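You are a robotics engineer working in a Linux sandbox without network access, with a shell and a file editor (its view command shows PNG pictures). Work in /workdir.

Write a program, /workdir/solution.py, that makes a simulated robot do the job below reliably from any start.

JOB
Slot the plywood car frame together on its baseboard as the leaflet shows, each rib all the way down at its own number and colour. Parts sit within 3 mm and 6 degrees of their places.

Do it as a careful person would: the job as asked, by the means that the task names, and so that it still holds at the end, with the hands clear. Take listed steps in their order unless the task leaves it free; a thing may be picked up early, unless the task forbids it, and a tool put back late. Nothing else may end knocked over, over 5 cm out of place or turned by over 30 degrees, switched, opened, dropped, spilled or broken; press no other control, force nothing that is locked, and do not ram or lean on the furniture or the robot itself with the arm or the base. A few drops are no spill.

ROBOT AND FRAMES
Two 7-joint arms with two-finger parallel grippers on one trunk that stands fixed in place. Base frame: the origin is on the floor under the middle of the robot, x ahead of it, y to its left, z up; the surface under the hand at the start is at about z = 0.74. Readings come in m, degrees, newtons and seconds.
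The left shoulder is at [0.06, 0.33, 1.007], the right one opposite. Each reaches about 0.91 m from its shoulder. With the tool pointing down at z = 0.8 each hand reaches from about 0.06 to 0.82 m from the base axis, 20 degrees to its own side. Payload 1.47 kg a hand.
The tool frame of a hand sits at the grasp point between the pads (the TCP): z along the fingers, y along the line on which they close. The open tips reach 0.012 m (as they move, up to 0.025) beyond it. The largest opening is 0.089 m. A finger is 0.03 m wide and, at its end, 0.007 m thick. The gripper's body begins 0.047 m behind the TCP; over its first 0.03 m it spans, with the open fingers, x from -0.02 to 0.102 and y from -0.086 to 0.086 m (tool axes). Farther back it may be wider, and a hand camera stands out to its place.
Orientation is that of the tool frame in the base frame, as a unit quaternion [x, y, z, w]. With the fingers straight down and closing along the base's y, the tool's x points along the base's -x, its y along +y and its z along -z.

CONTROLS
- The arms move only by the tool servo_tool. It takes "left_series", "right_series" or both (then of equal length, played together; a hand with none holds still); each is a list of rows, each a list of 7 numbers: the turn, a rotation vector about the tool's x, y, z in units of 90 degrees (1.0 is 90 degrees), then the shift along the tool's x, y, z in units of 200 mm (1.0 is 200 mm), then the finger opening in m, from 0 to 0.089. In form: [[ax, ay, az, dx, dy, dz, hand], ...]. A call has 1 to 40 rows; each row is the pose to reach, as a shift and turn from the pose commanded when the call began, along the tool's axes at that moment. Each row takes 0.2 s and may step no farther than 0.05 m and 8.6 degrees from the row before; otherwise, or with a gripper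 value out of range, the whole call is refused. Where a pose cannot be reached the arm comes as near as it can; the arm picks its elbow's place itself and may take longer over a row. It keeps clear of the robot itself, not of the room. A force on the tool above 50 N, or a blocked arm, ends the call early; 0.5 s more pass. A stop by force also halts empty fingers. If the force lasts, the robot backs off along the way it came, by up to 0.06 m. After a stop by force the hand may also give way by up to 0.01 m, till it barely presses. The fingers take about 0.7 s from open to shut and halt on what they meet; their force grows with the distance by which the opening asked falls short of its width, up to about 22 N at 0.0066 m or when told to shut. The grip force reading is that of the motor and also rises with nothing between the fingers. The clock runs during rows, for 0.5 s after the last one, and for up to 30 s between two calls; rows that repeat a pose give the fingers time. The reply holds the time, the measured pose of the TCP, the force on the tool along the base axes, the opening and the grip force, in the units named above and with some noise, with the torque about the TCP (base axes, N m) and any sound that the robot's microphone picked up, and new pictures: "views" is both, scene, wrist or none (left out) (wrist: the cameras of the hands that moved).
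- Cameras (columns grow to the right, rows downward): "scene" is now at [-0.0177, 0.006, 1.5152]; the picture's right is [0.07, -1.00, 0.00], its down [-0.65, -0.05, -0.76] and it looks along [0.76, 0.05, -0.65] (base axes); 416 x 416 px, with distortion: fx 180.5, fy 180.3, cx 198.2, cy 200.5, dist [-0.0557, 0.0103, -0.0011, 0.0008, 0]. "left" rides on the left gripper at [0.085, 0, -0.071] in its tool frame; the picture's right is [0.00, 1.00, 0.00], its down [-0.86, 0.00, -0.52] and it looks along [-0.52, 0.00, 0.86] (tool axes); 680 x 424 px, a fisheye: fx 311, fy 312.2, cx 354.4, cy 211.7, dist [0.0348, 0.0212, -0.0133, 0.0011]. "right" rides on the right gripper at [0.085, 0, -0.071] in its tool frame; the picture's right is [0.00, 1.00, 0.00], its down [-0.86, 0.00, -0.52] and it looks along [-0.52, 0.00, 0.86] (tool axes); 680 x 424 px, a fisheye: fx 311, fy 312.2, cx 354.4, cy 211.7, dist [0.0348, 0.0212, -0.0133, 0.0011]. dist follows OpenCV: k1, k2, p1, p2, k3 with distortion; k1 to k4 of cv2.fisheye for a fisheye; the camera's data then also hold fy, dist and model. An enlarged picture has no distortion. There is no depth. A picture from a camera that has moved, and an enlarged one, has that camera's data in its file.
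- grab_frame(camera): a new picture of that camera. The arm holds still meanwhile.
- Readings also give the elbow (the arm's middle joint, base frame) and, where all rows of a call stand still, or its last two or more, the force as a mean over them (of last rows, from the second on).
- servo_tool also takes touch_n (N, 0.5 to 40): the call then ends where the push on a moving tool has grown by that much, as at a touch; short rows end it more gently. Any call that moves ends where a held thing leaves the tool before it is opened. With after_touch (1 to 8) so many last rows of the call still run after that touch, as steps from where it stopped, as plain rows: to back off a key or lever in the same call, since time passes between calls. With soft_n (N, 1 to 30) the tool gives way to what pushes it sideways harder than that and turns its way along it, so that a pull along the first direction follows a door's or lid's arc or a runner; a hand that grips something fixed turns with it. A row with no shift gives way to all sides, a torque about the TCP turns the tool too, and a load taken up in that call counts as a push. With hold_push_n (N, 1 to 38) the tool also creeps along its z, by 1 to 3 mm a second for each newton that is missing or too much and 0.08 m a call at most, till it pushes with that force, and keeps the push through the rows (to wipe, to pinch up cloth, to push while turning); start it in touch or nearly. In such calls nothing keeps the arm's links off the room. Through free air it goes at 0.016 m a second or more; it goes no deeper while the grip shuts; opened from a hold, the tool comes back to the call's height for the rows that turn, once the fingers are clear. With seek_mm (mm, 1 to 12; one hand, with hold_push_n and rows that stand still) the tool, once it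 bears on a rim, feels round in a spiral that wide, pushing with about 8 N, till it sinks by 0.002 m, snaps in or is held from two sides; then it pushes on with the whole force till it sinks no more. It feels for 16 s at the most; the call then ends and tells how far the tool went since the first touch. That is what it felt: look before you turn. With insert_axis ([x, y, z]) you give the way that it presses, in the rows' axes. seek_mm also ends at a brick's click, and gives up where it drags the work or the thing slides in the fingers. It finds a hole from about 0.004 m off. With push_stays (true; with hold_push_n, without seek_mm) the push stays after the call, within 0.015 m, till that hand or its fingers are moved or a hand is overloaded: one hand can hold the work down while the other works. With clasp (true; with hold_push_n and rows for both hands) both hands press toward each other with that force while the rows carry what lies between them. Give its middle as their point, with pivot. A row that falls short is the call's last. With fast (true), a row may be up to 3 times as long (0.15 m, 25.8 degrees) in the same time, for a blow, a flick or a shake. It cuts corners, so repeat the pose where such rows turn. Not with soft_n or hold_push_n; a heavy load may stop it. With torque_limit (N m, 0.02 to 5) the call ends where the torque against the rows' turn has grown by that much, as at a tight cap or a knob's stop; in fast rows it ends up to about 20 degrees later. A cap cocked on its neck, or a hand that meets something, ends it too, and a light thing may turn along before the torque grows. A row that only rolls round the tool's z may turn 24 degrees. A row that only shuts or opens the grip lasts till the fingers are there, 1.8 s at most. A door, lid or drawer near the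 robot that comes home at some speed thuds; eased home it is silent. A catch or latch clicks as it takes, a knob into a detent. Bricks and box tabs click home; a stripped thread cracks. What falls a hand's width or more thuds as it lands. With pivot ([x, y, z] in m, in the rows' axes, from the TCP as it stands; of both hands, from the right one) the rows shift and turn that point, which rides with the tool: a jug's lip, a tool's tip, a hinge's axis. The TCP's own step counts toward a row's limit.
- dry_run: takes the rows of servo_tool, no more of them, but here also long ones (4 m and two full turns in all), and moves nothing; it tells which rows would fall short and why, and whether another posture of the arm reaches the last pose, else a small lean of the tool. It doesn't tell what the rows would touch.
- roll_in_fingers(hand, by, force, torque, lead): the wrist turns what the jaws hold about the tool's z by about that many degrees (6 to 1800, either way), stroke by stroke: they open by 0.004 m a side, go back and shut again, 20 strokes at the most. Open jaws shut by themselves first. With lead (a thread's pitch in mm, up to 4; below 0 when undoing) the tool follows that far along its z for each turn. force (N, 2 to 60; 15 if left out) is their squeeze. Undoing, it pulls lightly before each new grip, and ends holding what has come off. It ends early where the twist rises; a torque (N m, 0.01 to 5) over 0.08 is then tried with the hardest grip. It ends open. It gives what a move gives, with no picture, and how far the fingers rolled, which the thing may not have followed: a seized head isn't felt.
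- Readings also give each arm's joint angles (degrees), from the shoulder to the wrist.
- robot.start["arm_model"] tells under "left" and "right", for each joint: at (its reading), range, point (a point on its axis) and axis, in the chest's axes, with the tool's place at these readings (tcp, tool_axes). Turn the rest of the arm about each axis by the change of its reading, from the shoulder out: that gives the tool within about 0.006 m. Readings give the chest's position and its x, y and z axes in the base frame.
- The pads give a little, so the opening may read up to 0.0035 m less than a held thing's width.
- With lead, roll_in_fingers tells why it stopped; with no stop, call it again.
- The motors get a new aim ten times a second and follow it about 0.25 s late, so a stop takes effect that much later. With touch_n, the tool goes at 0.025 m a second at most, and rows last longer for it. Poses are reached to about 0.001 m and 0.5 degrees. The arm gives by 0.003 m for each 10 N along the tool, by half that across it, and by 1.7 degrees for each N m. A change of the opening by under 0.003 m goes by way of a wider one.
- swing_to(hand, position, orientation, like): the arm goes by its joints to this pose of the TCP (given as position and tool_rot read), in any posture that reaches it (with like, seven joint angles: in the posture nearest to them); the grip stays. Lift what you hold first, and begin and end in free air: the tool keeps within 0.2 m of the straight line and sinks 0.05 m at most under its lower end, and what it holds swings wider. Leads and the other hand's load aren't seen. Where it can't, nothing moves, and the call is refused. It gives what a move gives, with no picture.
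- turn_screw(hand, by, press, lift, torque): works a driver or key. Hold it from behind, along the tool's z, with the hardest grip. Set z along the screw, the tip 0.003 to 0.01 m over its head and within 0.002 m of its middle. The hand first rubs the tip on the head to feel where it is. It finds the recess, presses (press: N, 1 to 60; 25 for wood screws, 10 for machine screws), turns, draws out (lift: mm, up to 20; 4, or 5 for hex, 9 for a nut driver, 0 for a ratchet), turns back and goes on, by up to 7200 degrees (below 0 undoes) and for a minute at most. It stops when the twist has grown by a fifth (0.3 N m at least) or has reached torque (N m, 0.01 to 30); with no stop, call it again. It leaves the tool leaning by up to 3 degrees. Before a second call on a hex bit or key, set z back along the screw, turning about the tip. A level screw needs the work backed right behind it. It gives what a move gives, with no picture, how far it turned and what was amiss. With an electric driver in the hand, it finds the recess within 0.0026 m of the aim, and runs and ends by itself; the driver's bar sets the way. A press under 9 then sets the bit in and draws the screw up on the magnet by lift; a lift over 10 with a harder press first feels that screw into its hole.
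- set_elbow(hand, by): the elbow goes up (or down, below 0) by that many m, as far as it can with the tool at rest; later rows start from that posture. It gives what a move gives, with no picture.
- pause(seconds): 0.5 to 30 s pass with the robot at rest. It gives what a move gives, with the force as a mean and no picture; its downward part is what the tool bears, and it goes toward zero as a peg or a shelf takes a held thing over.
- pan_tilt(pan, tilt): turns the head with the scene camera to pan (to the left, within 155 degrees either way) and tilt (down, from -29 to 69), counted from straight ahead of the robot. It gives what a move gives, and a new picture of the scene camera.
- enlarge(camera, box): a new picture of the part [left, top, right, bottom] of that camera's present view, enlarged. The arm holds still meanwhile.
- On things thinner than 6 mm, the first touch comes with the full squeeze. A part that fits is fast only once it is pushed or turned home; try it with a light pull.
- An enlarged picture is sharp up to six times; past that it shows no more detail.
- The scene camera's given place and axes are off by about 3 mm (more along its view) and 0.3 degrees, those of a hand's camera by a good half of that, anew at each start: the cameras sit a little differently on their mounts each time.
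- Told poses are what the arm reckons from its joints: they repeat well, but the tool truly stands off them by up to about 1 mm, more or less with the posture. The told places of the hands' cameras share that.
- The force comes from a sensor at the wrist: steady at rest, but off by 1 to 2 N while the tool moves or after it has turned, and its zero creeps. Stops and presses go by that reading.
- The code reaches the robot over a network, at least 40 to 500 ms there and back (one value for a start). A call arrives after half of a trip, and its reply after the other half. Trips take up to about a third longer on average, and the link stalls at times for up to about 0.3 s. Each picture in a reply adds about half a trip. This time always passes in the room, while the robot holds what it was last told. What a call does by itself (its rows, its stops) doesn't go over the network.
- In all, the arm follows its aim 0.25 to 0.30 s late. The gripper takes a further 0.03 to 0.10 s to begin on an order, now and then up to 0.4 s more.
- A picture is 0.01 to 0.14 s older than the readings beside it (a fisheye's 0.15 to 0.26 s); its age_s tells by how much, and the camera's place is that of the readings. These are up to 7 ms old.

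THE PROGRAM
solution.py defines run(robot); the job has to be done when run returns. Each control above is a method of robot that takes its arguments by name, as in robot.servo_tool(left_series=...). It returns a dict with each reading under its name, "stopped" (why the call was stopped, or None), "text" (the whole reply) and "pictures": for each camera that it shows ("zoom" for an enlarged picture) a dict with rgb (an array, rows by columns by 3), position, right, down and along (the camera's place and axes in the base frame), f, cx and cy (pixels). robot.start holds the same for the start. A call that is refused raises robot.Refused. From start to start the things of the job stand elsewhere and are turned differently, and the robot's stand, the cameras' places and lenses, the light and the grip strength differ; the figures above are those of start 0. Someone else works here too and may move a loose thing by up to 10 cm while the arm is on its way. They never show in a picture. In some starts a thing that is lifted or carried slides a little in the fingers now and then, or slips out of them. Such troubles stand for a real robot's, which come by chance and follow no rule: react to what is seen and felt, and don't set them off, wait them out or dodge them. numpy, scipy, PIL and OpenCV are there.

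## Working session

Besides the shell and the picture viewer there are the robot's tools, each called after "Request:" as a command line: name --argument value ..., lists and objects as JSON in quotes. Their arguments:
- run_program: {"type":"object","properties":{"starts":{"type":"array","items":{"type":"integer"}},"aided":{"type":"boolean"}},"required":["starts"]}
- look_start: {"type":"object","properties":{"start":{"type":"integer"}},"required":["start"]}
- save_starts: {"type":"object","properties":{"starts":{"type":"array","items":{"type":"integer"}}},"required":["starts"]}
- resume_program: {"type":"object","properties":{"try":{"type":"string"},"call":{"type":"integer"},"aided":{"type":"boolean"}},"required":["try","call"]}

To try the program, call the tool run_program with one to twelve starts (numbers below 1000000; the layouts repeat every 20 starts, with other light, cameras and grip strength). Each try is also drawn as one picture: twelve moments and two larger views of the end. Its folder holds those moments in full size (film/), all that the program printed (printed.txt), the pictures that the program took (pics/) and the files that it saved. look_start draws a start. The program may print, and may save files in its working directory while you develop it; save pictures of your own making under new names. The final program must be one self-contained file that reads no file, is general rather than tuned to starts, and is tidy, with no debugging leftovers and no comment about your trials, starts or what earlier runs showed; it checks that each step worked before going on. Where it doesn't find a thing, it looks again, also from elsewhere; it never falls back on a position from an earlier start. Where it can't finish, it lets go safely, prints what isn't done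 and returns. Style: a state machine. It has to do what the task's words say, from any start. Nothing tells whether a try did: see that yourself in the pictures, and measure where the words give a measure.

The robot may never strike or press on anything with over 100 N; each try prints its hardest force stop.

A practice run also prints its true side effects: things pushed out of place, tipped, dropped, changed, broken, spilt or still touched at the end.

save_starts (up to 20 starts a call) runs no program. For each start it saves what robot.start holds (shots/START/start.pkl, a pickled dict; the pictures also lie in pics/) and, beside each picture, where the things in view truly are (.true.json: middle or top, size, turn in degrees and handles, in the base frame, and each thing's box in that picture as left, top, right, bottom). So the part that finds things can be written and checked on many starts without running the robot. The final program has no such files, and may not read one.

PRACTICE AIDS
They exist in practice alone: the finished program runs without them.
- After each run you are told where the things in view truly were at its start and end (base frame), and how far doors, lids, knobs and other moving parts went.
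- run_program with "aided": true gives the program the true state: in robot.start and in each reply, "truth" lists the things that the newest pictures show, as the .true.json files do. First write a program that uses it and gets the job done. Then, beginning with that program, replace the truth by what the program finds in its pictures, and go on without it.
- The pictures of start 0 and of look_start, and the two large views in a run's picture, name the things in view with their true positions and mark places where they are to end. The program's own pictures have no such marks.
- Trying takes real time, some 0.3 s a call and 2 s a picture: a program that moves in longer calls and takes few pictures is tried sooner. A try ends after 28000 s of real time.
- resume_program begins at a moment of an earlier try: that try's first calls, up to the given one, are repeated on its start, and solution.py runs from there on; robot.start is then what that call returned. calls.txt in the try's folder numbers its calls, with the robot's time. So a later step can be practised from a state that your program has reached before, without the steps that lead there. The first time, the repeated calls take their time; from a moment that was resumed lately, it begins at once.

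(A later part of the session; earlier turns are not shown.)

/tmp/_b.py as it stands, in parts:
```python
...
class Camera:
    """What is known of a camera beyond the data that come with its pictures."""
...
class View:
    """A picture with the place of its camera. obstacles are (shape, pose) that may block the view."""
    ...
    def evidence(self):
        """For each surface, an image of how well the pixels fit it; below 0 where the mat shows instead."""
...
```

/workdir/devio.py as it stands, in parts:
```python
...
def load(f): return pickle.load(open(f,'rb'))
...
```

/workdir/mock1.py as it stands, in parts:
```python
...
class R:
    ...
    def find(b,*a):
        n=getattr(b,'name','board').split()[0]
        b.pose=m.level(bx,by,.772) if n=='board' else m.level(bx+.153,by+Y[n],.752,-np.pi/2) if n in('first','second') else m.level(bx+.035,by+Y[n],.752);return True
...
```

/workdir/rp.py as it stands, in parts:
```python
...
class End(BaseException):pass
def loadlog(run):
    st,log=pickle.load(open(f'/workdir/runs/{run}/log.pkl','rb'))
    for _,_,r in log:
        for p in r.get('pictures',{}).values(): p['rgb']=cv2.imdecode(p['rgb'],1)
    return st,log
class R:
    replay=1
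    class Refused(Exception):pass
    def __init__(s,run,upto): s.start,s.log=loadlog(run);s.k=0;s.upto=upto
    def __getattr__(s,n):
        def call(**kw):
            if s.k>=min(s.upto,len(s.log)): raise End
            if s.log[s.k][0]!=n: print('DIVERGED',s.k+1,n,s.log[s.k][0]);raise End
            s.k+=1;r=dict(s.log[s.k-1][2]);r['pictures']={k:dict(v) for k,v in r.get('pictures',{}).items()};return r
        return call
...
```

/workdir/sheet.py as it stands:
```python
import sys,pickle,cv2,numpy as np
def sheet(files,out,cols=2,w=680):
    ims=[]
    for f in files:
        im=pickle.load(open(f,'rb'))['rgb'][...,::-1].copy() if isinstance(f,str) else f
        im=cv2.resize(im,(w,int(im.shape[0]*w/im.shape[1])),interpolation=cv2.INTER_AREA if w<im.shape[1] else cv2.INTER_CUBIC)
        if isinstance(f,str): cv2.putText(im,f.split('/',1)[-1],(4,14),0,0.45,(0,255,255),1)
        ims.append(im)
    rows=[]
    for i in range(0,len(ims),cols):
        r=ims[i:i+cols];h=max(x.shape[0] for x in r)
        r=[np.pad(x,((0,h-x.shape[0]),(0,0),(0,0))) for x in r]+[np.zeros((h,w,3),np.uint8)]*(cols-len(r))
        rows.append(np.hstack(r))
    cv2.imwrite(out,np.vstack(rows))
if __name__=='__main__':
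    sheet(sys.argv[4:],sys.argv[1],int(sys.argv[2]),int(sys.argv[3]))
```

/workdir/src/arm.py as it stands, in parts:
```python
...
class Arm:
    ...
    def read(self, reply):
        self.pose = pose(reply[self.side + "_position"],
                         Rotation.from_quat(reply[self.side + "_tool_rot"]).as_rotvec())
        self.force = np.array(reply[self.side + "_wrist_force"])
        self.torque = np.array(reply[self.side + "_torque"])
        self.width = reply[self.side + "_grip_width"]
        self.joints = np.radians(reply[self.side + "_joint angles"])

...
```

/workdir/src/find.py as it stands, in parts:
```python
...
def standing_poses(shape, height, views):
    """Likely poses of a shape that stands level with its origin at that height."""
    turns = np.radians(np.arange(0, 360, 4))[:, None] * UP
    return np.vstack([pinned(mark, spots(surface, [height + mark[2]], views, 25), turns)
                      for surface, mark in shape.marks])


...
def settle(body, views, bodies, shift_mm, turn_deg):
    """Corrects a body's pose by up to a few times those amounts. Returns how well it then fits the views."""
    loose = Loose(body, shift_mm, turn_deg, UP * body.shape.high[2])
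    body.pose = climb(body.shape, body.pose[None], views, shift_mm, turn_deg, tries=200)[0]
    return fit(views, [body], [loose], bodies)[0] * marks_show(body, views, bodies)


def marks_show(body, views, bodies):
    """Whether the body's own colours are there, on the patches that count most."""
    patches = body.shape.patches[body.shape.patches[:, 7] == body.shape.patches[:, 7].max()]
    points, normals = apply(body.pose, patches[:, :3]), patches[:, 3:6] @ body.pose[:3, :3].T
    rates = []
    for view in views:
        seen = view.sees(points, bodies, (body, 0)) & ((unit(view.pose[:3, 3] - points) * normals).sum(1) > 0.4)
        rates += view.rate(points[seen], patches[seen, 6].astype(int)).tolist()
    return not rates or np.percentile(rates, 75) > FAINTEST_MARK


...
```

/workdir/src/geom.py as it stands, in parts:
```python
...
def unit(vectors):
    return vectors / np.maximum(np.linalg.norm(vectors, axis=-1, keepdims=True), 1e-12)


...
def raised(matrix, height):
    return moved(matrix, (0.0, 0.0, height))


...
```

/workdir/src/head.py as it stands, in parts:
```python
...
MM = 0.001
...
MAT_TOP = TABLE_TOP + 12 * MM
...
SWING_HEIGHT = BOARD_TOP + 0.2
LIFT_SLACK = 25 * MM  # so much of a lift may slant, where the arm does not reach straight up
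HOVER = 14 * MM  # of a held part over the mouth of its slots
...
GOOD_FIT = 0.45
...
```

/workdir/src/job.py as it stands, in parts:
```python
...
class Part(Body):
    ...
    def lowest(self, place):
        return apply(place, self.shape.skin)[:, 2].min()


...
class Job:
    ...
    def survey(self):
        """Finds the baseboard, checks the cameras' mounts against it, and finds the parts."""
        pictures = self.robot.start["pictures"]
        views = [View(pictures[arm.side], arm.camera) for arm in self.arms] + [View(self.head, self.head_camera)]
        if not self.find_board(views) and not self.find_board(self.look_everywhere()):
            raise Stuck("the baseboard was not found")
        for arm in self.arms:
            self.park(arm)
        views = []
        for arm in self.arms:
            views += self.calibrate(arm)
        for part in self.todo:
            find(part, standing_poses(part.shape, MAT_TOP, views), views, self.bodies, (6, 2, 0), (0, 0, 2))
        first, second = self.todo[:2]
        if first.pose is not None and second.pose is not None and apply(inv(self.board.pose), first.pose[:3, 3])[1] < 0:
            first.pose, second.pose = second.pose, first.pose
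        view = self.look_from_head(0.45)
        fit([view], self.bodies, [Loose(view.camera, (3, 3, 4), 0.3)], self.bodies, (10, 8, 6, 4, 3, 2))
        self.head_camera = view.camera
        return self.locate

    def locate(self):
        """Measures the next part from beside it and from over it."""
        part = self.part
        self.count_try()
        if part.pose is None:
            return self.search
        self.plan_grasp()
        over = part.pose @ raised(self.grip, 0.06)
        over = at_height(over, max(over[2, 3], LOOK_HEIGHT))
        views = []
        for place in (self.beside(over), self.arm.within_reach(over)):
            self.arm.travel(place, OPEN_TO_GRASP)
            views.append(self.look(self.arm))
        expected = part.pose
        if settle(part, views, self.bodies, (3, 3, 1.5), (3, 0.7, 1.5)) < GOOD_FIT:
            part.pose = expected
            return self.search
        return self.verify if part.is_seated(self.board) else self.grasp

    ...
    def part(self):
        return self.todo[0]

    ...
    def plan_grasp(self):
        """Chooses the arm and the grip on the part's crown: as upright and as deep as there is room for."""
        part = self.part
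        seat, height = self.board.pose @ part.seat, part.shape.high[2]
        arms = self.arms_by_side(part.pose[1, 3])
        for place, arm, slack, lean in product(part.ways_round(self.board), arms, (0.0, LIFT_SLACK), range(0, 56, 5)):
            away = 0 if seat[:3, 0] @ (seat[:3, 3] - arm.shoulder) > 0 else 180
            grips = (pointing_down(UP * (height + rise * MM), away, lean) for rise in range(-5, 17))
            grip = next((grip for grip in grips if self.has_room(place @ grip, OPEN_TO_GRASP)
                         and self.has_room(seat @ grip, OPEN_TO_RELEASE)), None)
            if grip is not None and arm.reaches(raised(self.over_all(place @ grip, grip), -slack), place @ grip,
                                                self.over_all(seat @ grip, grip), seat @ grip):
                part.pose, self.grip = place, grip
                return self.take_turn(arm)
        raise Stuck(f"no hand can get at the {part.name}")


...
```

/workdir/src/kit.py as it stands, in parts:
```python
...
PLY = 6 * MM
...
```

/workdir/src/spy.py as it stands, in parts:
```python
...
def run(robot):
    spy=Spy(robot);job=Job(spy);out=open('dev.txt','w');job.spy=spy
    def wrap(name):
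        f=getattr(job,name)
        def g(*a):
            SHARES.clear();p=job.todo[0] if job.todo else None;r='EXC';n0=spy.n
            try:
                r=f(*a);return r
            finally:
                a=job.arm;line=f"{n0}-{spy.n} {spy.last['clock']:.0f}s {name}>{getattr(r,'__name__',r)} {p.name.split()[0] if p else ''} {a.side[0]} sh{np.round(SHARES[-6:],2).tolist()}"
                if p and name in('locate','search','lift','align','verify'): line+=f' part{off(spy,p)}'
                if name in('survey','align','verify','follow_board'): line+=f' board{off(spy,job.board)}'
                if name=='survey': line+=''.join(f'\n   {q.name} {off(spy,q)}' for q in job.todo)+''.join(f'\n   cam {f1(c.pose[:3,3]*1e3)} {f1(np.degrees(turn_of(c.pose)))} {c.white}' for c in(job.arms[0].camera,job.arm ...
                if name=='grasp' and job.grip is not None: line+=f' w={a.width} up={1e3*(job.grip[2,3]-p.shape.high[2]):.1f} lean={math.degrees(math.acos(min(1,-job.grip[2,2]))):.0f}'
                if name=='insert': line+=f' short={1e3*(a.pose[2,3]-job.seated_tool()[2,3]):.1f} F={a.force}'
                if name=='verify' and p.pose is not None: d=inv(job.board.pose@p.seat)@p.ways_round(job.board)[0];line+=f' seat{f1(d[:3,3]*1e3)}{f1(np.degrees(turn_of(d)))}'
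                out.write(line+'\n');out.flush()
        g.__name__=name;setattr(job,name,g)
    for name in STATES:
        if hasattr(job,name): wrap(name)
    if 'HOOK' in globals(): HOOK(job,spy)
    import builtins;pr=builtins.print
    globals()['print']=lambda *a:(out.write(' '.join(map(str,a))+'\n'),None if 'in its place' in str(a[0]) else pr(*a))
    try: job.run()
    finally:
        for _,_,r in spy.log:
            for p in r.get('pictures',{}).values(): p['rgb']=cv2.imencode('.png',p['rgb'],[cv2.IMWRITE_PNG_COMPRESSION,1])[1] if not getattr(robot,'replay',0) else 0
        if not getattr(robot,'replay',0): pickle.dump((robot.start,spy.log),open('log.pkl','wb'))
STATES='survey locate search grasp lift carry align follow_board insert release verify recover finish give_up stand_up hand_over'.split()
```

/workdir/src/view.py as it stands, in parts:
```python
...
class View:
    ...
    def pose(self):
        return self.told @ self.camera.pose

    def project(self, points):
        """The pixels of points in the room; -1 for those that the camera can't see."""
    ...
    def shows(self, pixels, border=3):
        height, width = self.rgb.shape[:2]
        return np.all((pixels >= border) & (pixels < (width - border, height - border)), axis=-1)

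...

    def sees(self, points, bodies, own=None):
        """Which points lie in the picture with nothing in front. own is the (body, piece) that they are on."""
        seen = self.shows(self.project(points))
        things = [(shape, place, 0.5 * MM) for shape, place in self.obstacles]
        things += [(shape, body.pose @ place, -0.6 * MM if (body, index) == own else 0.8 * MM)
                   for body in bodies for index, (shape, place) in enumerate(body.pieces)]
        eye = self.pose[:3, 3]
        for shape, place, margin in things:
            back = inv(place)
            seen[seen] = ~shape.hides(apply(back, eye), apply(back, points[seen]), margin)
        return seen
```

View /workdir/v/a.png

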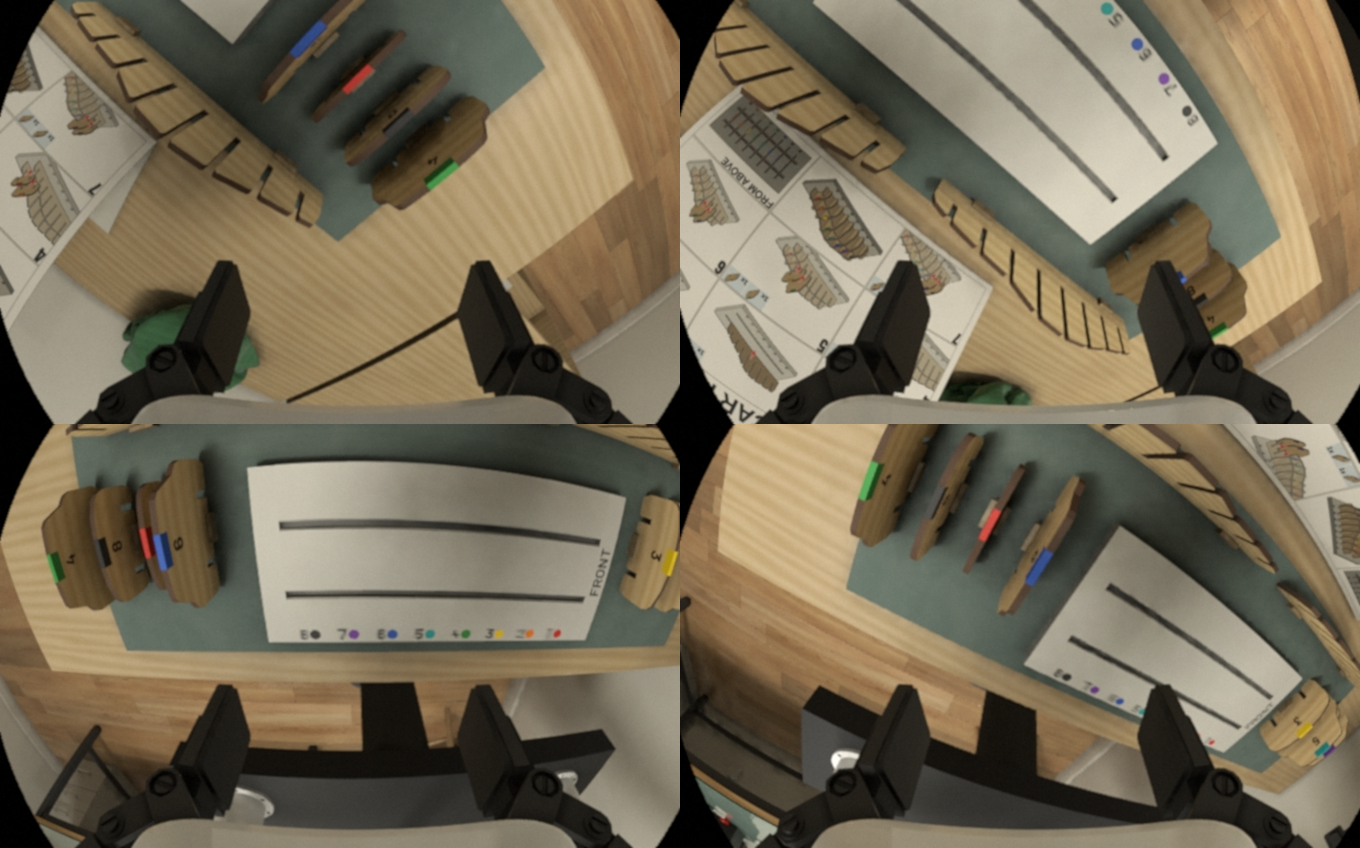

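```bash
cd /workdir; cat > t14.py <<'E'
from rp import *
import json,glob
def pic(run,f):
    d=json.load(open(f'runs/{run}/pics/{f}.json'));d['rgb']=cv2.imread(f'runs/{run}/pics/{f}.png')[...,::-1].copy();return d
for run,white in(('016_start6',(170.8,165.6,148.6)),):
  for f,pts in(('009_left',[(358,79),(308,40),(443,175)]),('017_left',[(311,101),(359,142),(190,57)]),('015_left',[(146,118)])):
    p=pic(run,f);c=m.Camera(p);c.white=np.array(white);v=m.View(p,c)
    for x,y in pts:
        rgb=v.rgb[y,x];l=np.log(rgb/c.white+.04);print(f,rgb,l[0]-l[1],l[2]-l[1],np.log(np.exp(l).mean()/1.04),v.evidence[:8,y,x])
E
python t14.py; grep -A14 survey runs/016_start4/dev.txt runs/016_start10/dev.txt | cut -c1-150 | head -40; grep -n "red" runs/016_start10/dev.txt | head
```

```text
009_left [173.13  57.12  48.18] 1.0069603846238928 -0.055338869412086544 -0.5485122528197636 [ 0.86 -0.   -0.   -0.   -0.   -0.   -0.   -0.03]
009_left [ 47.92  72.49 130.85] -0.3990186248659122 0.6558536472632372 -0.5961477927183001 [-0.   -0.01 -0.   -0.01 -0.    0.86 -0.   -0.02]
009_left [ 72.49 149.    74.33] -0.7048554588937254 -0.5537137865407532 -0.4728755703158663 [-0.   -0.05 -0.01  0.86 -0.   -0.   -0.   -0.  ]
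017_left [199.9   78.62  69.46] 0.8549555483063707 -0.014423992220857773 -0.33466791033609655 [ 0.88 -0.   -0.   -0.01 -0.   -0.   -0.   -0.04]
017_left [ 53.86  79.89 142.99] -0.38536016147543184 0.6515632497693858 -0.5065457101623301 [-0.   -0.01 -0.   -0.   -0.    0.9  -0.   -0.03]
017_left [ 86.73 159.72  86.93] -0.6064062090610782 -0.4745455661662137 -0.3597732827643108 [-0.   -0.05 -0.01  0.82  0.   -0.   -0.   -0.  ]
015_left [176.73  64.91  57.21] 0.9114867267453572 -0.016210844125577717 -0.47945075432395506 [ 0.89 -0.06 -0.01 -0.   -0.   -0.09 -0.   -0.  ]
runs/016_start4/dev.txt:0-27 42s survey>locate first l sh[0.71, 0.71, 0.11, 0.11, 0.09, 0.09] board[0.2 0.0 0.0 0.1 0.0]
runs/016_start4/dev.txt-   first side profile [1.0 1.3 -1.2 0.1 0.2]
runs/016_start4/dev.txt-   second side profile [0.1 0.2 -0.5 0.0 0.1]
runs/016_start4/dev.txt-   red rib None
runs/016_start4/dev.txt-   orange rib [0.4 0.3 0.1 0.1 0.1]
runs/016_start4/dev.txt-   yellow rib [0.5 0.4 -0.2 0.0 0.0]
runs/016_start4/dev.txt-   green rib [0.6 1.4 -0.2 0.0 0.0]
runs/016_start4/dev.txt-   teal rib [0.4 0.2 -0.8 0.1 0.0]
runs/016_start4/dev.txt-   blue rib [0.8 1.3 -0.7 -0.0 0.0]
runs/016_start4/dev.txt-   purple rib [0.4 0.1 -0.2 0.0 0.0]
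runs/016_start4/dev.txt-   black rib [0.7 1.4 -0.5 -0.0 0.0]
runs/016_start4/dev.txt-   cam [-1.2 1.7 0.6] [0.1 -0.0 -0.2] [150.21805 152.30003 145.71265]
runs/016_start4/dev.txt-   cam [1.3 0.8 2.4] [-0.1 0.1 0.1] [167.732   167.8442  159.26646]
runs/016_start4/dev.txt-   cam [-1.5 -3.0 1.8] [0.0 -0.3 0.4] [211. 212. 211.]
runs/016_start4/dev.txt-27-27 42s locate>EXC first l sh[] part[1.0 1.3 -1.2 0.1 0.2]
--
runs/016_start10/dev.txt:0-27 50s survey>locate first l sh[0.68, 0.68, 0.11, 0.11, 0.11, 0.08] board[0.7 0.7 0.0 -0.0 0.0]
runs/016_start10/dev.txt-   first side profile [0.0 0.7 -0.8 0.0 0.1]
runs/016_start10/dev.txt-   second side profile [0.3 0.4 -0.9 -0.0 0.1]
runs/016_start10/dev.txt-   red rib None
runs/016_start10/dev.txt-   orange rib [0.4 0.7 0.2 -0.1 0.0]
runs/016_start10/dev.txt-   yellow rib [0.3 0.9 -0.0 0.0 0.0]
runs/016_start10/dev.txt-   green rib [-0.0 1.2 -0.1 -0.0 0.0]
runs/016_start10/dev.txt-   teal rib [0.4 0.6 -0.4 0.2 0.0]
runs/016_start10/dev.txt-   blue rib [0.3 0.9 -0.1 -0.1 0.1]
runs/016_start10/dev.txt-   purple rib [0.4 0.6 0.0 0.1 0.0]
runs/016_start10/dev.txt-   black rib [0.1 0.9 -0.1 -0.1 0.0]
runs/016_start10/dev.txt-   cam [-0.7 0.8 -1.9] [0.1 0.1 0.0] [163.3617  157.13333 151.84062]
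runs/016_start10/dev.txt-   cam [0.6 0.7 2.7] [0.2 0.2 -0.1] [200.50992 192.37497 183.46725]
runs/016_start10/dev.txt-   cam [-3.8 -3.9 -7.1] [-0.4 -0.2 0.2] [235. 242. 247.]
runs/016_start10/dev.txt-27-32 81s locate>grasp first l sh[0.84] part[-0.4 1.2 -0.6 -0.1 0.2]
4:   red rib None
33:74-74 151s locate>search red r sh[] partNone
34:74-98 196s search>locate red r sh[0.65, 0.63, 0.26, 0.31, 0.45, 0.3] part[-0.1 1.3 0.1 0.3 0.6]
35:98-103 209s locate>grasp red l sh[0.83] part[-0.2 1.2 0.2 -0.1 0.3]
36:103-105 217s grasp>lift red l sh[] w=0.0061 up=13.9 lean=5
37:105-107 220s lift>EXC red l sh[0.0, 0.0] part[-0.3 1.1 -0.9 -0.2 1.3]
38:Trouble: the red rib is not in the fingers as expected.
39:107-108 222s recover>carry red l sh[]
40:108-109 226s carry>align red l sh[]
41:109-111 226s align>EXC red l sh[0.86, 0.0, 0.0] part[1.5 0.4 -1.0 -0.2 0.5] board[0.1 0.7 0.1 0.0 0.0]
```

```bash
cd /workdir; python - <<'E'
import re
def sub(f,a,b,n=1):
    s=open(f).read();assert s.count(a)>=1,(f,a);open(f,'w').write(s.replace(a,b) if n==0 else s.replace(a,b,n))
sub('src/head.py','LIFT_SLACK = 25 * MM','LIFT_SLACK = 40 * MM')
sub('src/view.py','''    def sees(self, points, bodies, own=None):
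        """Which points lie in the picture with nothing in front. own is the (body, piece) that they are on."""
        seen = self.shows(self.project(points))
        things = [(shape, place, 0.5 * MM) for shape, place in self.obstacles]''','''    def sees(self, points, bodies, own=None, berth=0.5 * MM):
        """Which points lie in the picture with nothing in front. own is the (body, piece) that they are on."""
        seen = self.shows(self.project(points))
        things = [(shape, place, berth) for shape, place in self.obstacles]''')
sub('src/find.py','''        seen = view.sees(points, bodies, (body, 0)) & ((unit(view.pose[:3, 3] - points) * normals).sum(1) > 0.4)
''','''        facing = (unit(view.pose[:3, 3] - points) * normals).sum(1) > 0.4
        seen = facing & view.sees(points, bodies, (body, 0), berth=PLY)
''')
sub('src/job.py','''        for part in self.todo:
            find(part, standing_poses(part.shape, MAT_TOP, views), views, self.bodies, (6, 2, 0), (0, 0, 2))
''','''        for part in sorted(self.todo, key=lambda part: -part.shape.high[2]) * 2:
            if part.pose is None:
                find(part, standing_poses(part.shape, MAT_TOP, views), views, self.bodies, (6, 2, 0), (0, 0, 2))
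''')
sub('src/job.py','''        expected = part.pose
        if settle(part, views, self.bodies, (3, 3, 1.5), (3, 0.7, 1.5)) < GOOD_FIT:
''','''        expected, sunk = part.pose, MAT_TOP - part.lowest(part.pose)
        on_mat = abs(sunk) < 4 * MM
        part.pose = raised(part.pose, sunk * on_mat)
        if settle(part, views, self.bodies, (3, 3, 0.1 if on_mat else 2), (3, 0.4, 1.5)) < GOOD_FIT:
''')
sub('src/job.py','(0.0, LIFT_SLACK), range','(0.0, LIFT_SLACK), range')
s=open('src/spy.py').read()
a=s.index("        for _,_,r in spy.log:");b=s.index("STATES=")
s=s[:a]+'''        if not getattr(robot,'replay',0):
            def slim(r): return {k:({n:{a:b for a,b in p.items() if a!='rgb'} for n,p in v.items()} if k=='pictures' else v) for k,v in r.items()}
            import gzip
            with gzip.open('log.pkl.gz','wb') as f: pickle.dump((slim(robot.start),[(n,kw,slim(r)) for n,kw,r in spy.log]),f)
'''+s[b:]
open('src/spy.py','w').write(s)
s=open('rp.py').read()
a=s.index("def loadlog");b=s.index("class R:")
s=s[:a]+'''def loadlog(run):
    import gzip,glob
    st,log=pickle.load(gzip.open(f'/workdir/runs/{run}/log.pkl.gz','rb'))
    fs=sorted((f for f in glob.glob(f'/workdir/runs/{run}/pics/*.png')),key=lambda f:int(os.path.basename(f).split('_')[0]))
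    for n,p in st['pictures'].items(): p['rgb']=cv2.imread(f'/workdir/runs/{run}/pics/000_{n}.png')[...,::-1].copy()
    fs=[f for f in fs if '/000_' not in f]
    for _,_,r in log:
        for n,p in r.get('pictures',{}).items():
            f=fs.pop(0);assert f.endswith(n+'.png'),(f,n);p['rgb']=cv2.imread(f)[...,::-1].copy()
    return st,log
'''+s[b:]
open('rp.py','w').write(s)
E
python mk.py; time python mock1.py 4 6
```

```text
1315 lines
The frame is complete.
4 0.6 0.155 t 317 calls 253
The frame is complete.
6 0.55 0.005 t 315 calls 253
real	0m3.603s
user	0m3.531s
sys	0m0.251s
```

Request:
run_program --starts '[4,6,10,5,8,13,2,19]' --aided true

```text
start 4: the program ran to its end; ended at 536 s after 332 calls; force stops 0; side effects: none; picture: runs/017_start4/film.png
truly, at the start (base frame, m): side profile middle [0.753, 0.345, 0.803], turned -90.0 degrees; side profile middle [0.753, -0.035, 0.803], turned -90.0 degrees; red taped rib middle [0.635, 0.445, 0.775], turned 0.0 degrees; orange taped rib middle [0.635, -0.18, 0.78], turned 0.0 degrees; yellow taped rib middle [0.635, -0.09, 0.784], turned 0.0 degrees; green taped rib middle [0.635, 0.535, 0.796], turned 0.0 degrees; teal taped rib middle [0.635, -0.135, 0.8], turned 0.0 degrees; blue taped rib middle [0.635, 0.4, 0.797], turned 0.0 degrees; purple taped rib middle [0.635, -0.225, 0.789], turned 0.0 degrees; black taped rib middle [0.635, 0.49, 0.784], turned 0.0 degrees; grooved baseboard middle [0.6, 0.155, 0.762], turned -90.0 degrees; frame board middle [0.635, 0.155, 0.752], turned -90.0 degrees
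truly, at the end (base frame, m): side profile middle [0.564, 0.155, 0.815], turned -90.0 degrees; side profile middle [0.632, 0.156, 0.815], turned -90.0 degrees; red taped rib middle [0.599, 0.015, 0.795], turned 0.0 degrees; orange taped rib middle [0.599, 0.055, 0.8], turned 0.0 degrees; yellow taped rib middle [0.599, 0.095, 0.804], turned 0.0 degrees; green taped rib middle [0.599, 0.135, 0.816], turned 0.0 degrees; teal taped rib middle [0.599, 0.175, 0.82], turned 0.0 degrees; blue taped rib middle [0.599, 0.215, 0.817], turned 0.0 degrees; purple taped rib middle [0.599, 0.256, 0.809], turned 0.0 degrees; black taped rib middle [0.599, 0.295, 0.804], turned 0.0 degrees; grooved baseboard middle [0.6, 0.155, 0.762], turned -90.0 degrees; frame board middle [0.635, 0.155, 0.752], turned -90.0 degrees
Not finished, because too many tries have failed. Not in place: black rib.

start 6: the program ran to its end; ended at 297 s after 191 calls; force stops 0; side effects: none; picture: runs/017_start6/film.png
truly, at the start (base frame, m): side profile middle [0.703, 0.195, 0.803], turned -90.0 degrees; side profile middle [0.703, -0.185, 0.803], turned -90.0 degrees; red taped rib middle [0.585, 0.295, 0.775], turned 0.0 degrees; orange taped rib middle [0.585, -0.33, 0.78], turned 0.0 degrees; yellow taped rib middle [0.585, -0.24, 0.784], turned 0.0 degrees; green taped rib middle [0.585, 0.385, 0.796], turned 0.0 degrees; teal taped rib middle [0.585, -0.285, 0.8], turned 0.0 degrees; blue taped rib middle [0.585, 0.25, 0.797], turned 0.0 degrees; purple taped rib middle [0.585, -0.375, 0.789], turned 0.0 degrees; black taped rib middle [0.585, 0.34, 0.784], turned 0.0 degrees; grooved baseboard middle [0.55, 0.005, 0.762], turned -90.0 degrees; frame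 board middle [0.585, 0.005, 0.752], turned -90.0 degrees
truly, at the end (base frame, m): side profile middle [0.516, 0.005, 0.815], turned -90.0 degrees; side profile middle [0.584, 0.005, 0.815], turned -90.0 degrees; red taped rib middle [0.55, -0.135, 0.795], turned 0.0 degrees; orange taped rib middle [0.55, -0.096, 0.8], turned 0.0 degrees; yellow taped rib middle [0.55, -0.055, 0.804], turned 0.0 degrees; green taped rib middle [0.585, 0.385, 0.796], turned 0.0 degrees; teal taped rib middle [0.585, -0.285, 0.8], turned 0.0 degrees; blue taped rib middle [0.585, 0.25, 0.797], turned 0.0 degrees; purple taped rib middle [0.585, -0.375, 0.789], turned 0.0 degrees; black taped rib middle [0.585, 0.34, 0.784], turned 0.0 degrees; grooved baseboard middle [0.55, 0.005, 0.762], turned -90.0 degrees; frame board middle [0.585, 0.005, 0.752], turned -90.0 degrees
Trouble: the orange rib is not in the fingers as expected.
Not finished, because the green rib was not found. Not in place: green rib, teal rib, blue rib, purple rib, black rib.

start 10: the program ran to its end; ended at 540 s after 270 calls; force stops 0; side effects: none; picture: runs/017_start10/film.png
truly, at the start (base frame, m): side profile middle [0.703, 0.145, 0.803], turned -90.0 degrees; side profile middle [0.703, -0.235, 0.803], turned -90.0 degrees; red taped rib middle [0.585, 0.245, 0.775], turned 0.0 degrees; orange taped rib middle [0.585, -0.38, 0.78], turned 0.0 degrees; yellow taped rib middle [0.585, -0.29, 0.784], turned 0.0 degrees; green taped rib middle [0.585, 0.335, 0.796], turned 0.0 degrees; teal taped rib middle [0.585, -0.335, 0.8], turned 0.0 degrees; blue taped rib middle [0.585, 0.2, 0.797], turned 0.0 degrees; purple taped rib middle [0.585, -0.425, 0.789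], turned 0.0 degrees; black taped rib middle [0.585, 0.29, 0.784], turned 0.0 degrees; grooved baseboard middle [0.55, -0.045, 0.762], turned -90.0 degrees; frame board middle [0.585, -0.045, 0.752], turned -90.0 degrees
truly, at the end (base frame, m): side profile middle [0.514, -0.045, 0.815], turned -90.0 degrees; side profile middle [0.582, -0.044, 0.815], turned -90.0 degrees; red taped rib middle [0.549, -0.185, 0.795], turned 0.0 degrees; orange taped rib middle [0.549, -0.145, 0.8], turned 0.0 degrees; yellow taped rib middle [0.549, -0.105, 0.804], turned 0.0 degrees; green taped rib middle [0.549, -0.065, 0.816], turned 0.0 degrees; teal taped rib middle [0.549, -0.025, 0.82], turned 0.0 degrees; blue taped rib middle [0.549, 0.015, 0.817], turned 0.0 degrees; purple taped rib middle [0.549, 0.055, 0.809], turned 0.0 degrees; black taped rib middle [0.549, 0.096, 0.804], turned 0.0 degrees; grooved baseboard middle [0.55, -0.045, 0.762], turned -90.0 degrees; frame board middle [0.585, -0.045, 0.752], turned -90.0 degrees
The frame is complete.

start 5: the program ran to its end; ended at 306 s after 187 calls; force stops 0; side effects: none; picture: runs/017_start5/film.png
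truly, at the start (base frame, m): side profile middle [0.753, 0.245, 0.803], turned -90.0 degrees; side profile middle [0.753, -0.135, 0.803], turned -90.0 degrees; red taped rib middle [0.635, 0.345, 0.775], turned 0.0 degrees; orange taped rib middle [0.635, -0.28, 0.78], turned 0.0 degrees; yellow taped rib middle [0.635, -0.19, 0.784], turned 0.0 degrees; green taped rib middle [0.635, 0.435, 0.796], turned 0.0 degrees; teal taped rib middle [0.635, -0.235, 0.8], turned 0.0 degrees; blue taped rib middle [0.635, 0.3, 0.797], turned 0.0 degrees; purple taped rib middle [0.635, -0.325, 0.789], turned 0.0 degrees; black taped rib middle [0.635, 0.39, 0.784], turned 0.0 degrees; grooved baseboard middle [0.6, 0.055, 0.762], turned -90.0 degrees; frame board middle [0.635, 0.055, 0.752], turned -90.0 degrees
truly, at the end (base frame, m): side profile middle [0.566, 0.056, 0.815], turned -90.0 degrees; side profile middle [0.634, 0.056, 0.815], turned -90.0 degrees; red taped rib middle [0.601, -0.084, 0.795], turned 0.0 degrees; orange taped rib middle [0.6, -0.044, 0.8], turned 0.0 degrees; yellow taped rib middle [0.6, -0.004, 0.804], turned 0.0 degrees; green taped rib middle [0.635, 0.435, 0.796], turned 0.0 degrees; teal taped rib middle [0.635, -0.235, 0.8], turned 0.0 degrees; blue taped rib middle [0.635, 0.3, 0.797], turned 0.0 degrees; purple taped rib middle [0.635, -0.325, 0.789], turned 0.0 degrees; black taped rib middle [0.635, 0.39, 0.784], turned 0.0 degrees; grooved baseboard middle [0.6, 0.055, 0.762], turned -90.0 degrees; frame board middle [0.635, 0.055, 0.752], turned -90.0 degrees
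Not finished, because the green rib was not found. Not in place: green rib, teal rib, blue rib, purple rib, black rib.

start 8: the program ran to its end; ended at 645 s after 335 calls; force stops 0; side effects: none; picture: runs/017_start8/film.png
truly, at the start (base frame, m): side profile middle [0.603, 0.245, 0.803], turned -90.0 degrees; side profile middle [0.603, -0.135, 0.803], turned -90.0 degrees; red taped rib middle [0.485, 0.345, 0.775], turned 0.0 degrees; orange taped rib middle [0.485, -0.28, 0.78], turned 0.0 degrees; yellow taped rib middle [0.485, -0.19, 0.784], turned 0.0 degrees; green taped rib middle [0.485, 0.435, 0.796], turned 0.0 degrees; teal taped rib middle [0.485, -0.235, 0.8], turned 0.0 degrees; blue taped rib middle [0.485, 0.3, 0.797], turned 0.0 degrees; purple taped rib middle [0.485, -0.325, 0.789], turned 0.0 degrees; black taped rib middle [0.485, 0.39, 0.784], turned 0.0 degrees; grooved baseboard middle [0.45, 0.055, 0.762], turned -90.0 degrees; frame board middle [0.485, 0.055, 0.752], turned -90.0 degrees; frame leaflet middle [0.834, 0.09, 0.873], turned -94.0 degrees
truly, at the end (base frame, m): side profile middle [0.416, 0.056, 0.815], turned -90.0 degrees; side profile middle [0.484, 0.056, 0.815], turned -90.0 degrees; red taped rib middle [0.451, -0.084, 0.795], turned 0.0 degrees; orange taped rib middle [0.451, -0.044, 0.8], turned 0.0 degrees; yellow taped rib middle [0.451, -0.004, 0.804], turned 0.0 degrees; green taped rib middle [0.451, 0.036, 0.816], turned 0.0 degrees; teal taped rib middle [0.451, 0.076, 0.82], turned 0.0 degrees; blue taped rib middle [0.451, 0.116, 0.817], turned 0.0 degrees; purple taped rib middle [0.451, 0.156, 0.809], turned 0.0 degrees; black taped rib middle [0.451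, 0.196, 0.804], turned 0.0 degrees; grooved baseboard middle [0.45, 0.055, 0.762], turned -90.0 degrees; frame board middle [0.485, 0.055, 0.752], turned -90.0 degrees
Not finished, because too many tries have failed. Not in place: black rib.

start 13: the program ran to its end; ended at 522 s after 333 calls; force stops 0; side effects: none; picture: runs/017_start13/film.png
truly, at the start (base frame, m): side profile middle [0.703, 0.345, 0.803], turned -90.0 degrees; side profile middle [0.703, -0.035, 0.803], turned -90.0 degrees; red taped rib middle [0.585, 0.445, 0.775], turned 0.0 degrees; orange taped rib middle [0.585, -0.18, 0.78], turned 0.0 degrees; yellow taped rib middle [0.585, -0.09, 0.784], turned 0.0 degrees; green taped rib middle [0.585, 0.535, 0.796], turned 0.0 degrees; teal taped rib middle [0.585, -0.135, 0.8], turned 0.0 degrees; blue taped rib middle [0.585, 0.4, 0.797], turned 0.0 degrees; purple taped rib middle [0.585, -0.225, 0.789], turned 0.0 degrees; black taped rib middle [0.585, 0.49, 0.784], turned 0.0 degrees
truly, at the end (base frame, m): side profile middle [0.516, 0.155, 0.815], turned -90.0 degrees; side profile middle [0.584, 0.155, 0.815], turned -90.0 degrees; red taped rib middle [0.55, 0.016, 0.795], turned 0.0 degrees; orange taped rib middle [0.55, 0.056, 0.8], turned 0.0 degrees; yellow taped rib middle [0.55, 0.096, 0.804], turned 0.0 degrees; green taped rib middle [0.55, 0.135, 0.816], turned 0.0 degrees; teal taped rib middle [0.55, 0.176, 0.82], turned 0.0 degrees; blue taped rib middle [0.55, 0.215, 0.817], turned 0.0 degrees; purple taped rib middle [0.55, 0.256, 0.809], turned 0.0 degrees; black taped rib middle [0.55, 0.295, 0.804], turned 0.0 degrees; grooved baseboard middle [0.55, 0.155, 0.762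], turned -90.0 degrees; frame board middle [0.585, 0.155, 0.752], turned -90.0 degrees
Not finished, because too many tries have failed. Not in place: black rib.

start 2: the program ran to its end; ended at 596 s after 334 calls; force stops 0; side effects: none; picture: runs/017_start2/film.png
truly, at the start (base frame, m): side profile middle [0.703, 0.345, 0.803], turned -90.0 degrees; side profile middle [0.703, -0.035, 0.803], turned -90.0 degrees; red taped rib middle [0.585, 0.445, 0.775], turned 0.0 degrees; orange taped rib middle [0.585, -0.18, 0.78], turned 0.0 degrees; yellow taped rib middle [0.585, -0.09, 0.784], turned 0.0 degrees; green taped rib middle [0.585, 0.535, 0.796], turned 0.0 degrees; teal taped rib middle [0.585, -0.135, 0.8], turned 0.0 degrees; blue taped rib middle [0.585, 0.4, 0.797], turned 0.0 degrees; purple taped rib middle [0.585, -0.225, 0.789], turned 0.0 degrees; black taped rib middle [0.585, 0.49, 0.784], turned 0.0 degrees; grooved baseboard middle [0.55, 0.155, 0.762], turned -90.0 degrees; frame board middle [0.585, 0.155, 0.752], turned -90.0 degrees
truly, at the end (base frame, m): side profile middle [0.517, 0.156, 0.815], turned -90.0 degrees; side profile middle [0.585, 0.156, 0.815], turned -90.0 degrees; red taped rib middle [0.551, 0.015, 0.795], turned 0.0 degrees; orange taped rib middle [0.551, 0.055, 0.8], turned 0.0 degrees; yellow taped rib middle [0.551, 0.095, 0.804], turned 0.0 degrees; green taped rib middle [0.551, 0.135, 0.816], turned 0.0 degrees; teal taped rib middle [0.551, 0.175, 0.82], turned 0.0 degrees; blue taped rib middle [0.551, 0.215, 0.817], turned 0.0 degrees; purple taped rib middle [0.581, -0.225, 0.789], turned 0.0 degrees; black taped rib middle [0.585, 0.49, 0.784], turned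 0.0 degrees; grooved baseboard middle [0.55, 0.155, 0.762], turned -90.0 degrees; frame board middle [0.585, 0.155, 0.752], turned -90.0 degrees
   STOP 217 441.2 stopped in row 12 (right hand): the held thing left the tool; the commanded pose is now th
Trouble: the right arm was stopped on its way.
Trouble: the purple rib is not in the fingers as expected.
Trouble: the purple rib is not in the fingers as expected.
Trouble: the purple rib did not come to rest over its slots.
Trouble: the purple rib did not come to rest over its slots.
Trouble: the purple rib did not come to rest over its slots.
Trouble: the purple rib did not come to rest over its slots.
Trouble: the purple rib did not come to rest over its slots.
Trouble: the purple rib did not come to rest over its slots.
Not finished, because too many tries have failed. Not in place: purple rib, black rib.

start 19: the program ran to its end; ended at 534 s after 331 calls; force stops 0; side effects: none; picture: runs/017_start19/film.png
truly, at the start (base frame, m): side profile middle [0.703, 0.245, 0.803], turned -90.0 degrees; side profile middle [0.703, -0.135, 0.803], turned -90.0 degrees; red taped rib middle [0.585, 0.345, 0.775], turned 0.0 degrees; orange taped rib middle [0.585, -0.28, 0.78], turned 0.0 degrees; yellow taped rib middle [0.585, -0.19, 0.784], turned 0.0 degrees; green taped rib middle [0.585, 0.435, 0.796], turned 0.0 degrees; teal taped rib middle [0.585, -0.235, 0.8], turned 0.0 degrees; blue taped rib middle [0.585, 0.3, 0.797], turned 0.0 degrees; purple taped rib middle [0.585, -0.325, 0.789], turned 0.0 degrees; black taped rib middle [0.585, 0.39, 0.784], turned 0.0 degrees; grooved baseboard middle [0.55, 0.055, 0.762], turned -90.0 degrees; frame board middle [0.585,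 0.055, 0.752], turned -90.0 degrees
truly, at the end (base frame, m): side profile middle [0.516, 0.055, 0.815], turned -90.0 degrees; side profile middle [0.584, 0.056, 0.815], turned -90.0 degrees; red taped rib middle [0.551, -0.085, 0.795], turned 0.0 degrees; orange taped rib middle [0.551, -0.045, 0.8], turned 0.0 degrees; yellow taped rib middle [0.551, -0.005, 0.804], turned 0.0 degrees; green taped rib middle [0.55, 0.035, 0.816], turned 1.0 degrees; teal taped rib middle [0.55, 0.075, 0.82], turned 1.0 degrees; blue taped rib middle [0.55, 0.115, 0.817], turned 1.0 degrees; purple taped rib middle [0.55, 0.155, 0.809], turned 1.0 degrees; black taped rib middle [0.551, 0.195, 0.804], turned 1.0 degrees; grooved baseboard middle [0.55, 0.055, 0.762], turned -90.0 degrees; frame board middle [0.585, 0.055, 0.752], turned -90.0 degrees
Not finished, because too many tries have failed. Not in place: black rib.
```

```bash
cd /workdir; ls runs/017_start4; cat runs/017_start4/dev.txt | tail -50 | cut -c1-190
```

```text
calls.txt
dev.txt
film
film.png
pics
printed.txt
solution.py
171-173 291s grasp>lift teal r sh[] w=0.0059 up=-4.9 lean=20
173-175 295s lift>carry teal r sh[0.89] part[1.1 0.0 -1.5 0.3 0.4]
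175-176 298s carry>align teal r sh[]
176-179 300s align>insert teal r sh[0.81, 0.78] part[-2.0 0.4 4.7 0.4 0.4] board[0.4 0.1 -0.3 0.2 0.0]
179-181 311s insert>release teal r sh[] short=0.7 F=[ 0.1 -0.3  0.4]
181-183 313s release>verify teal r sh[]
The teal rib is in its place.
183-186 315s verify>locate teal r sh[0.8, 0.61] part[0.7 0.5 -0.4 0.6 0.2] board[0.5 0.6 -0.1 0.2 0.0] seat[0.2 0.0 -0.3][0.1 0.1 0.4]
186-191 322s locate>grasp blue l sh[0.84] part[0.7 1.1 -0.1 0.1 0.3]
191-193 327s grasp>lift blue l sh[] w=0.0059 up=-5.0 lean=0
193-195 330s lift>carry blue l sh[0.91] part[0.8 0.5 2.5 0.0 0.3]
195-196 333s carry>align blue l sh[]
196-199 335s align>insert blue l sh[0.78, 0.82] part[-0.7 0.6 5.9 -0.0 -0.7] board[1.2 1.3 -0.3 0.1 0.0]
199-201 345s insert>release blue l sh[] short=0.6 F=[-0.3 -0.1  0.6]
201-203 348s release>verify blue l sh[]
The blue rib is in its place.
203-206 349s verify>locate blue l sh[0.74, 0.72] part[2.0 0.6 -0.3 0.2 0.3] board[1.8 1.1 -0.3 0.1 0.0] seat[0.5 -0.5 -0.0][0.0 -0.2 0.1]
206-211 356s locate>grasp purple r sh[0.87] part[1.0 0.2 0.5 0.5 0.3]
211-213 362s grasp>lift purple r sh[] w=0.0059 up=2.4 lean=40
213-215 366s lift>carry purple r sh[0.8] part[1.4 0.0 -0.5 -0.2 0.2]
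215-216 370s carry>align purple r sh[]
216-222 374s align>insert purple r sh[0.71, 0.54, 0.69, 0.45, 0.45] part[0.5 0.3 -1.8 -0.0 0.3] board[0.8 -0.1 -0.9 0.1 0.0]
222-223 382s insert>release purple r sh[] short=-0.7 F=[0.1 0.1 0.6]
223-225 385s release>verify purple r sh[]
The purple rib is in its place.
225-230 389s verify>locate purple r sh[0.74, 0.54] part[0.6 -0.6 0.5 -0.0 0.4] board[1.0 0.5 -0.7 0.2 0.0] seat[-0.2 0.2 0.8][0.5 0.1 -0.2]
230-235 396s locate>grasp black l sh[0.81] part[0.6 1.3 -0.0 0.1 0.1]
235-237 402s grasp>lift black l sh[] w=0.0059 up=-5.9 lean=1
237-239 406s lift>carry black l sh[0.84] part[0.6 1.3 -0.1 0.0 0.2]
239-240 408s carry>align black l sh[]
240-246 412s align>insert black l sh[0.73, 0.87, 0.74, 0.88] part[1.2 1.1 -0.4 0.2 -0.6] board[1.3 1.7 -0.3 0.1 0.0]
246-247 420s insert>release black l sh[] short=0.7 F=[0.8 0.2 1. ]
247-249 423s release>verify black l sh[]
249-252 424s verify>search black l sh[0.61, 0.0] part[1.0 1.4 -0.3 0.1 0.2] board[0.9 1.6 -0.2 0.4 0.0] seat[-0.1 -0.2 -0.1][-0.0 0.2 -0.3]
252-261 434s search>locate black l sh[0.65, 0.65, 0.39, 0.65, 0.33, 0.33] part[1.1 1.3 -0.4 0.2 0.1]
261-266 445s locate>verify black l sh[0.78] part[1.0 1.0 -1.0 0.2 0.2]
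266-269 447s verify>search black l sh[0.59, 0.0] part[1.1 1.4 -0.3 0.2 0.2] board[1.0 1.6 -0.1 0.4 0.0] seat[-0.1 -0.3 -0.1][-0.1 0.2 -0.2]
269-278 457s search>locate black l sh[0.55, 0.55, 0.52, 0.41, 0.28, 0.3] part[1.1 1.2 -0.1 0.2 0.2]
278-283 468s locate>verify black l sh[0.82] part[1.3 1.1 -0.0 0.2 0.3]
283-286 470s verify>search black l sh[0.6, 0.0] part[1.1 1.5 -0.4 0.2 0.3] board[1.0 1.8 -0.3 0.4 0.0] seat[-0.1 -0.4 -0.1][-0.2 0.2 -0.2]
286-295 481s search>locate black l sh[0.65, 0.65, 0.63, 0.65, 0.65, 0.63] part[1.0 1.2 -0.7 0.3 0.4]
295-300 492s locate>verify black l sh[0.81] part[1.1 0.9 -1.1 0.2 0.1]
300-303 493s verify>search black l sh[0.59, 0.0] part[1.0 1.4 -0.5 0.2 0.3] board[0.9 1.7 -0.3 0.4 0.0] seat[-0.1 -0.4 -0.2][-0.2 0.3 -0.2]
303-312 504s search>locate black l sh[0.64, 0.64, 0.35, 0.63, 0.39, 0.37] part[1.0 1.2 -0.3 0.2 0.3]
312-317 514s locate>verify black l sh[0.78] part[0.8 1.0 -0.7 0.2 0.1]
317-320 516s verify>search black l sh[0.59, 0.0] part[1.1 1.9 -0.4 0.2 0.1] board[1.0 2.1 -0.2 0.4 0.0] seat[-0.1 -0.3 -0.2][-0.1 0.1 -0.2]
320-329 527s search>locate black l sh[0.66, 0.65, 0.39, 0.39, 0.66, 0.66] part[1.0 1.5 -0.4 0.3 0.3]
329-329 527s locate>EXC black l sh[] part[1.0 1.5 -0.4 0.3 0.3]
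Not finished, because too many tries have failed. Not in place: black rib.
329-332 536s give_up>None black l sh[]
```

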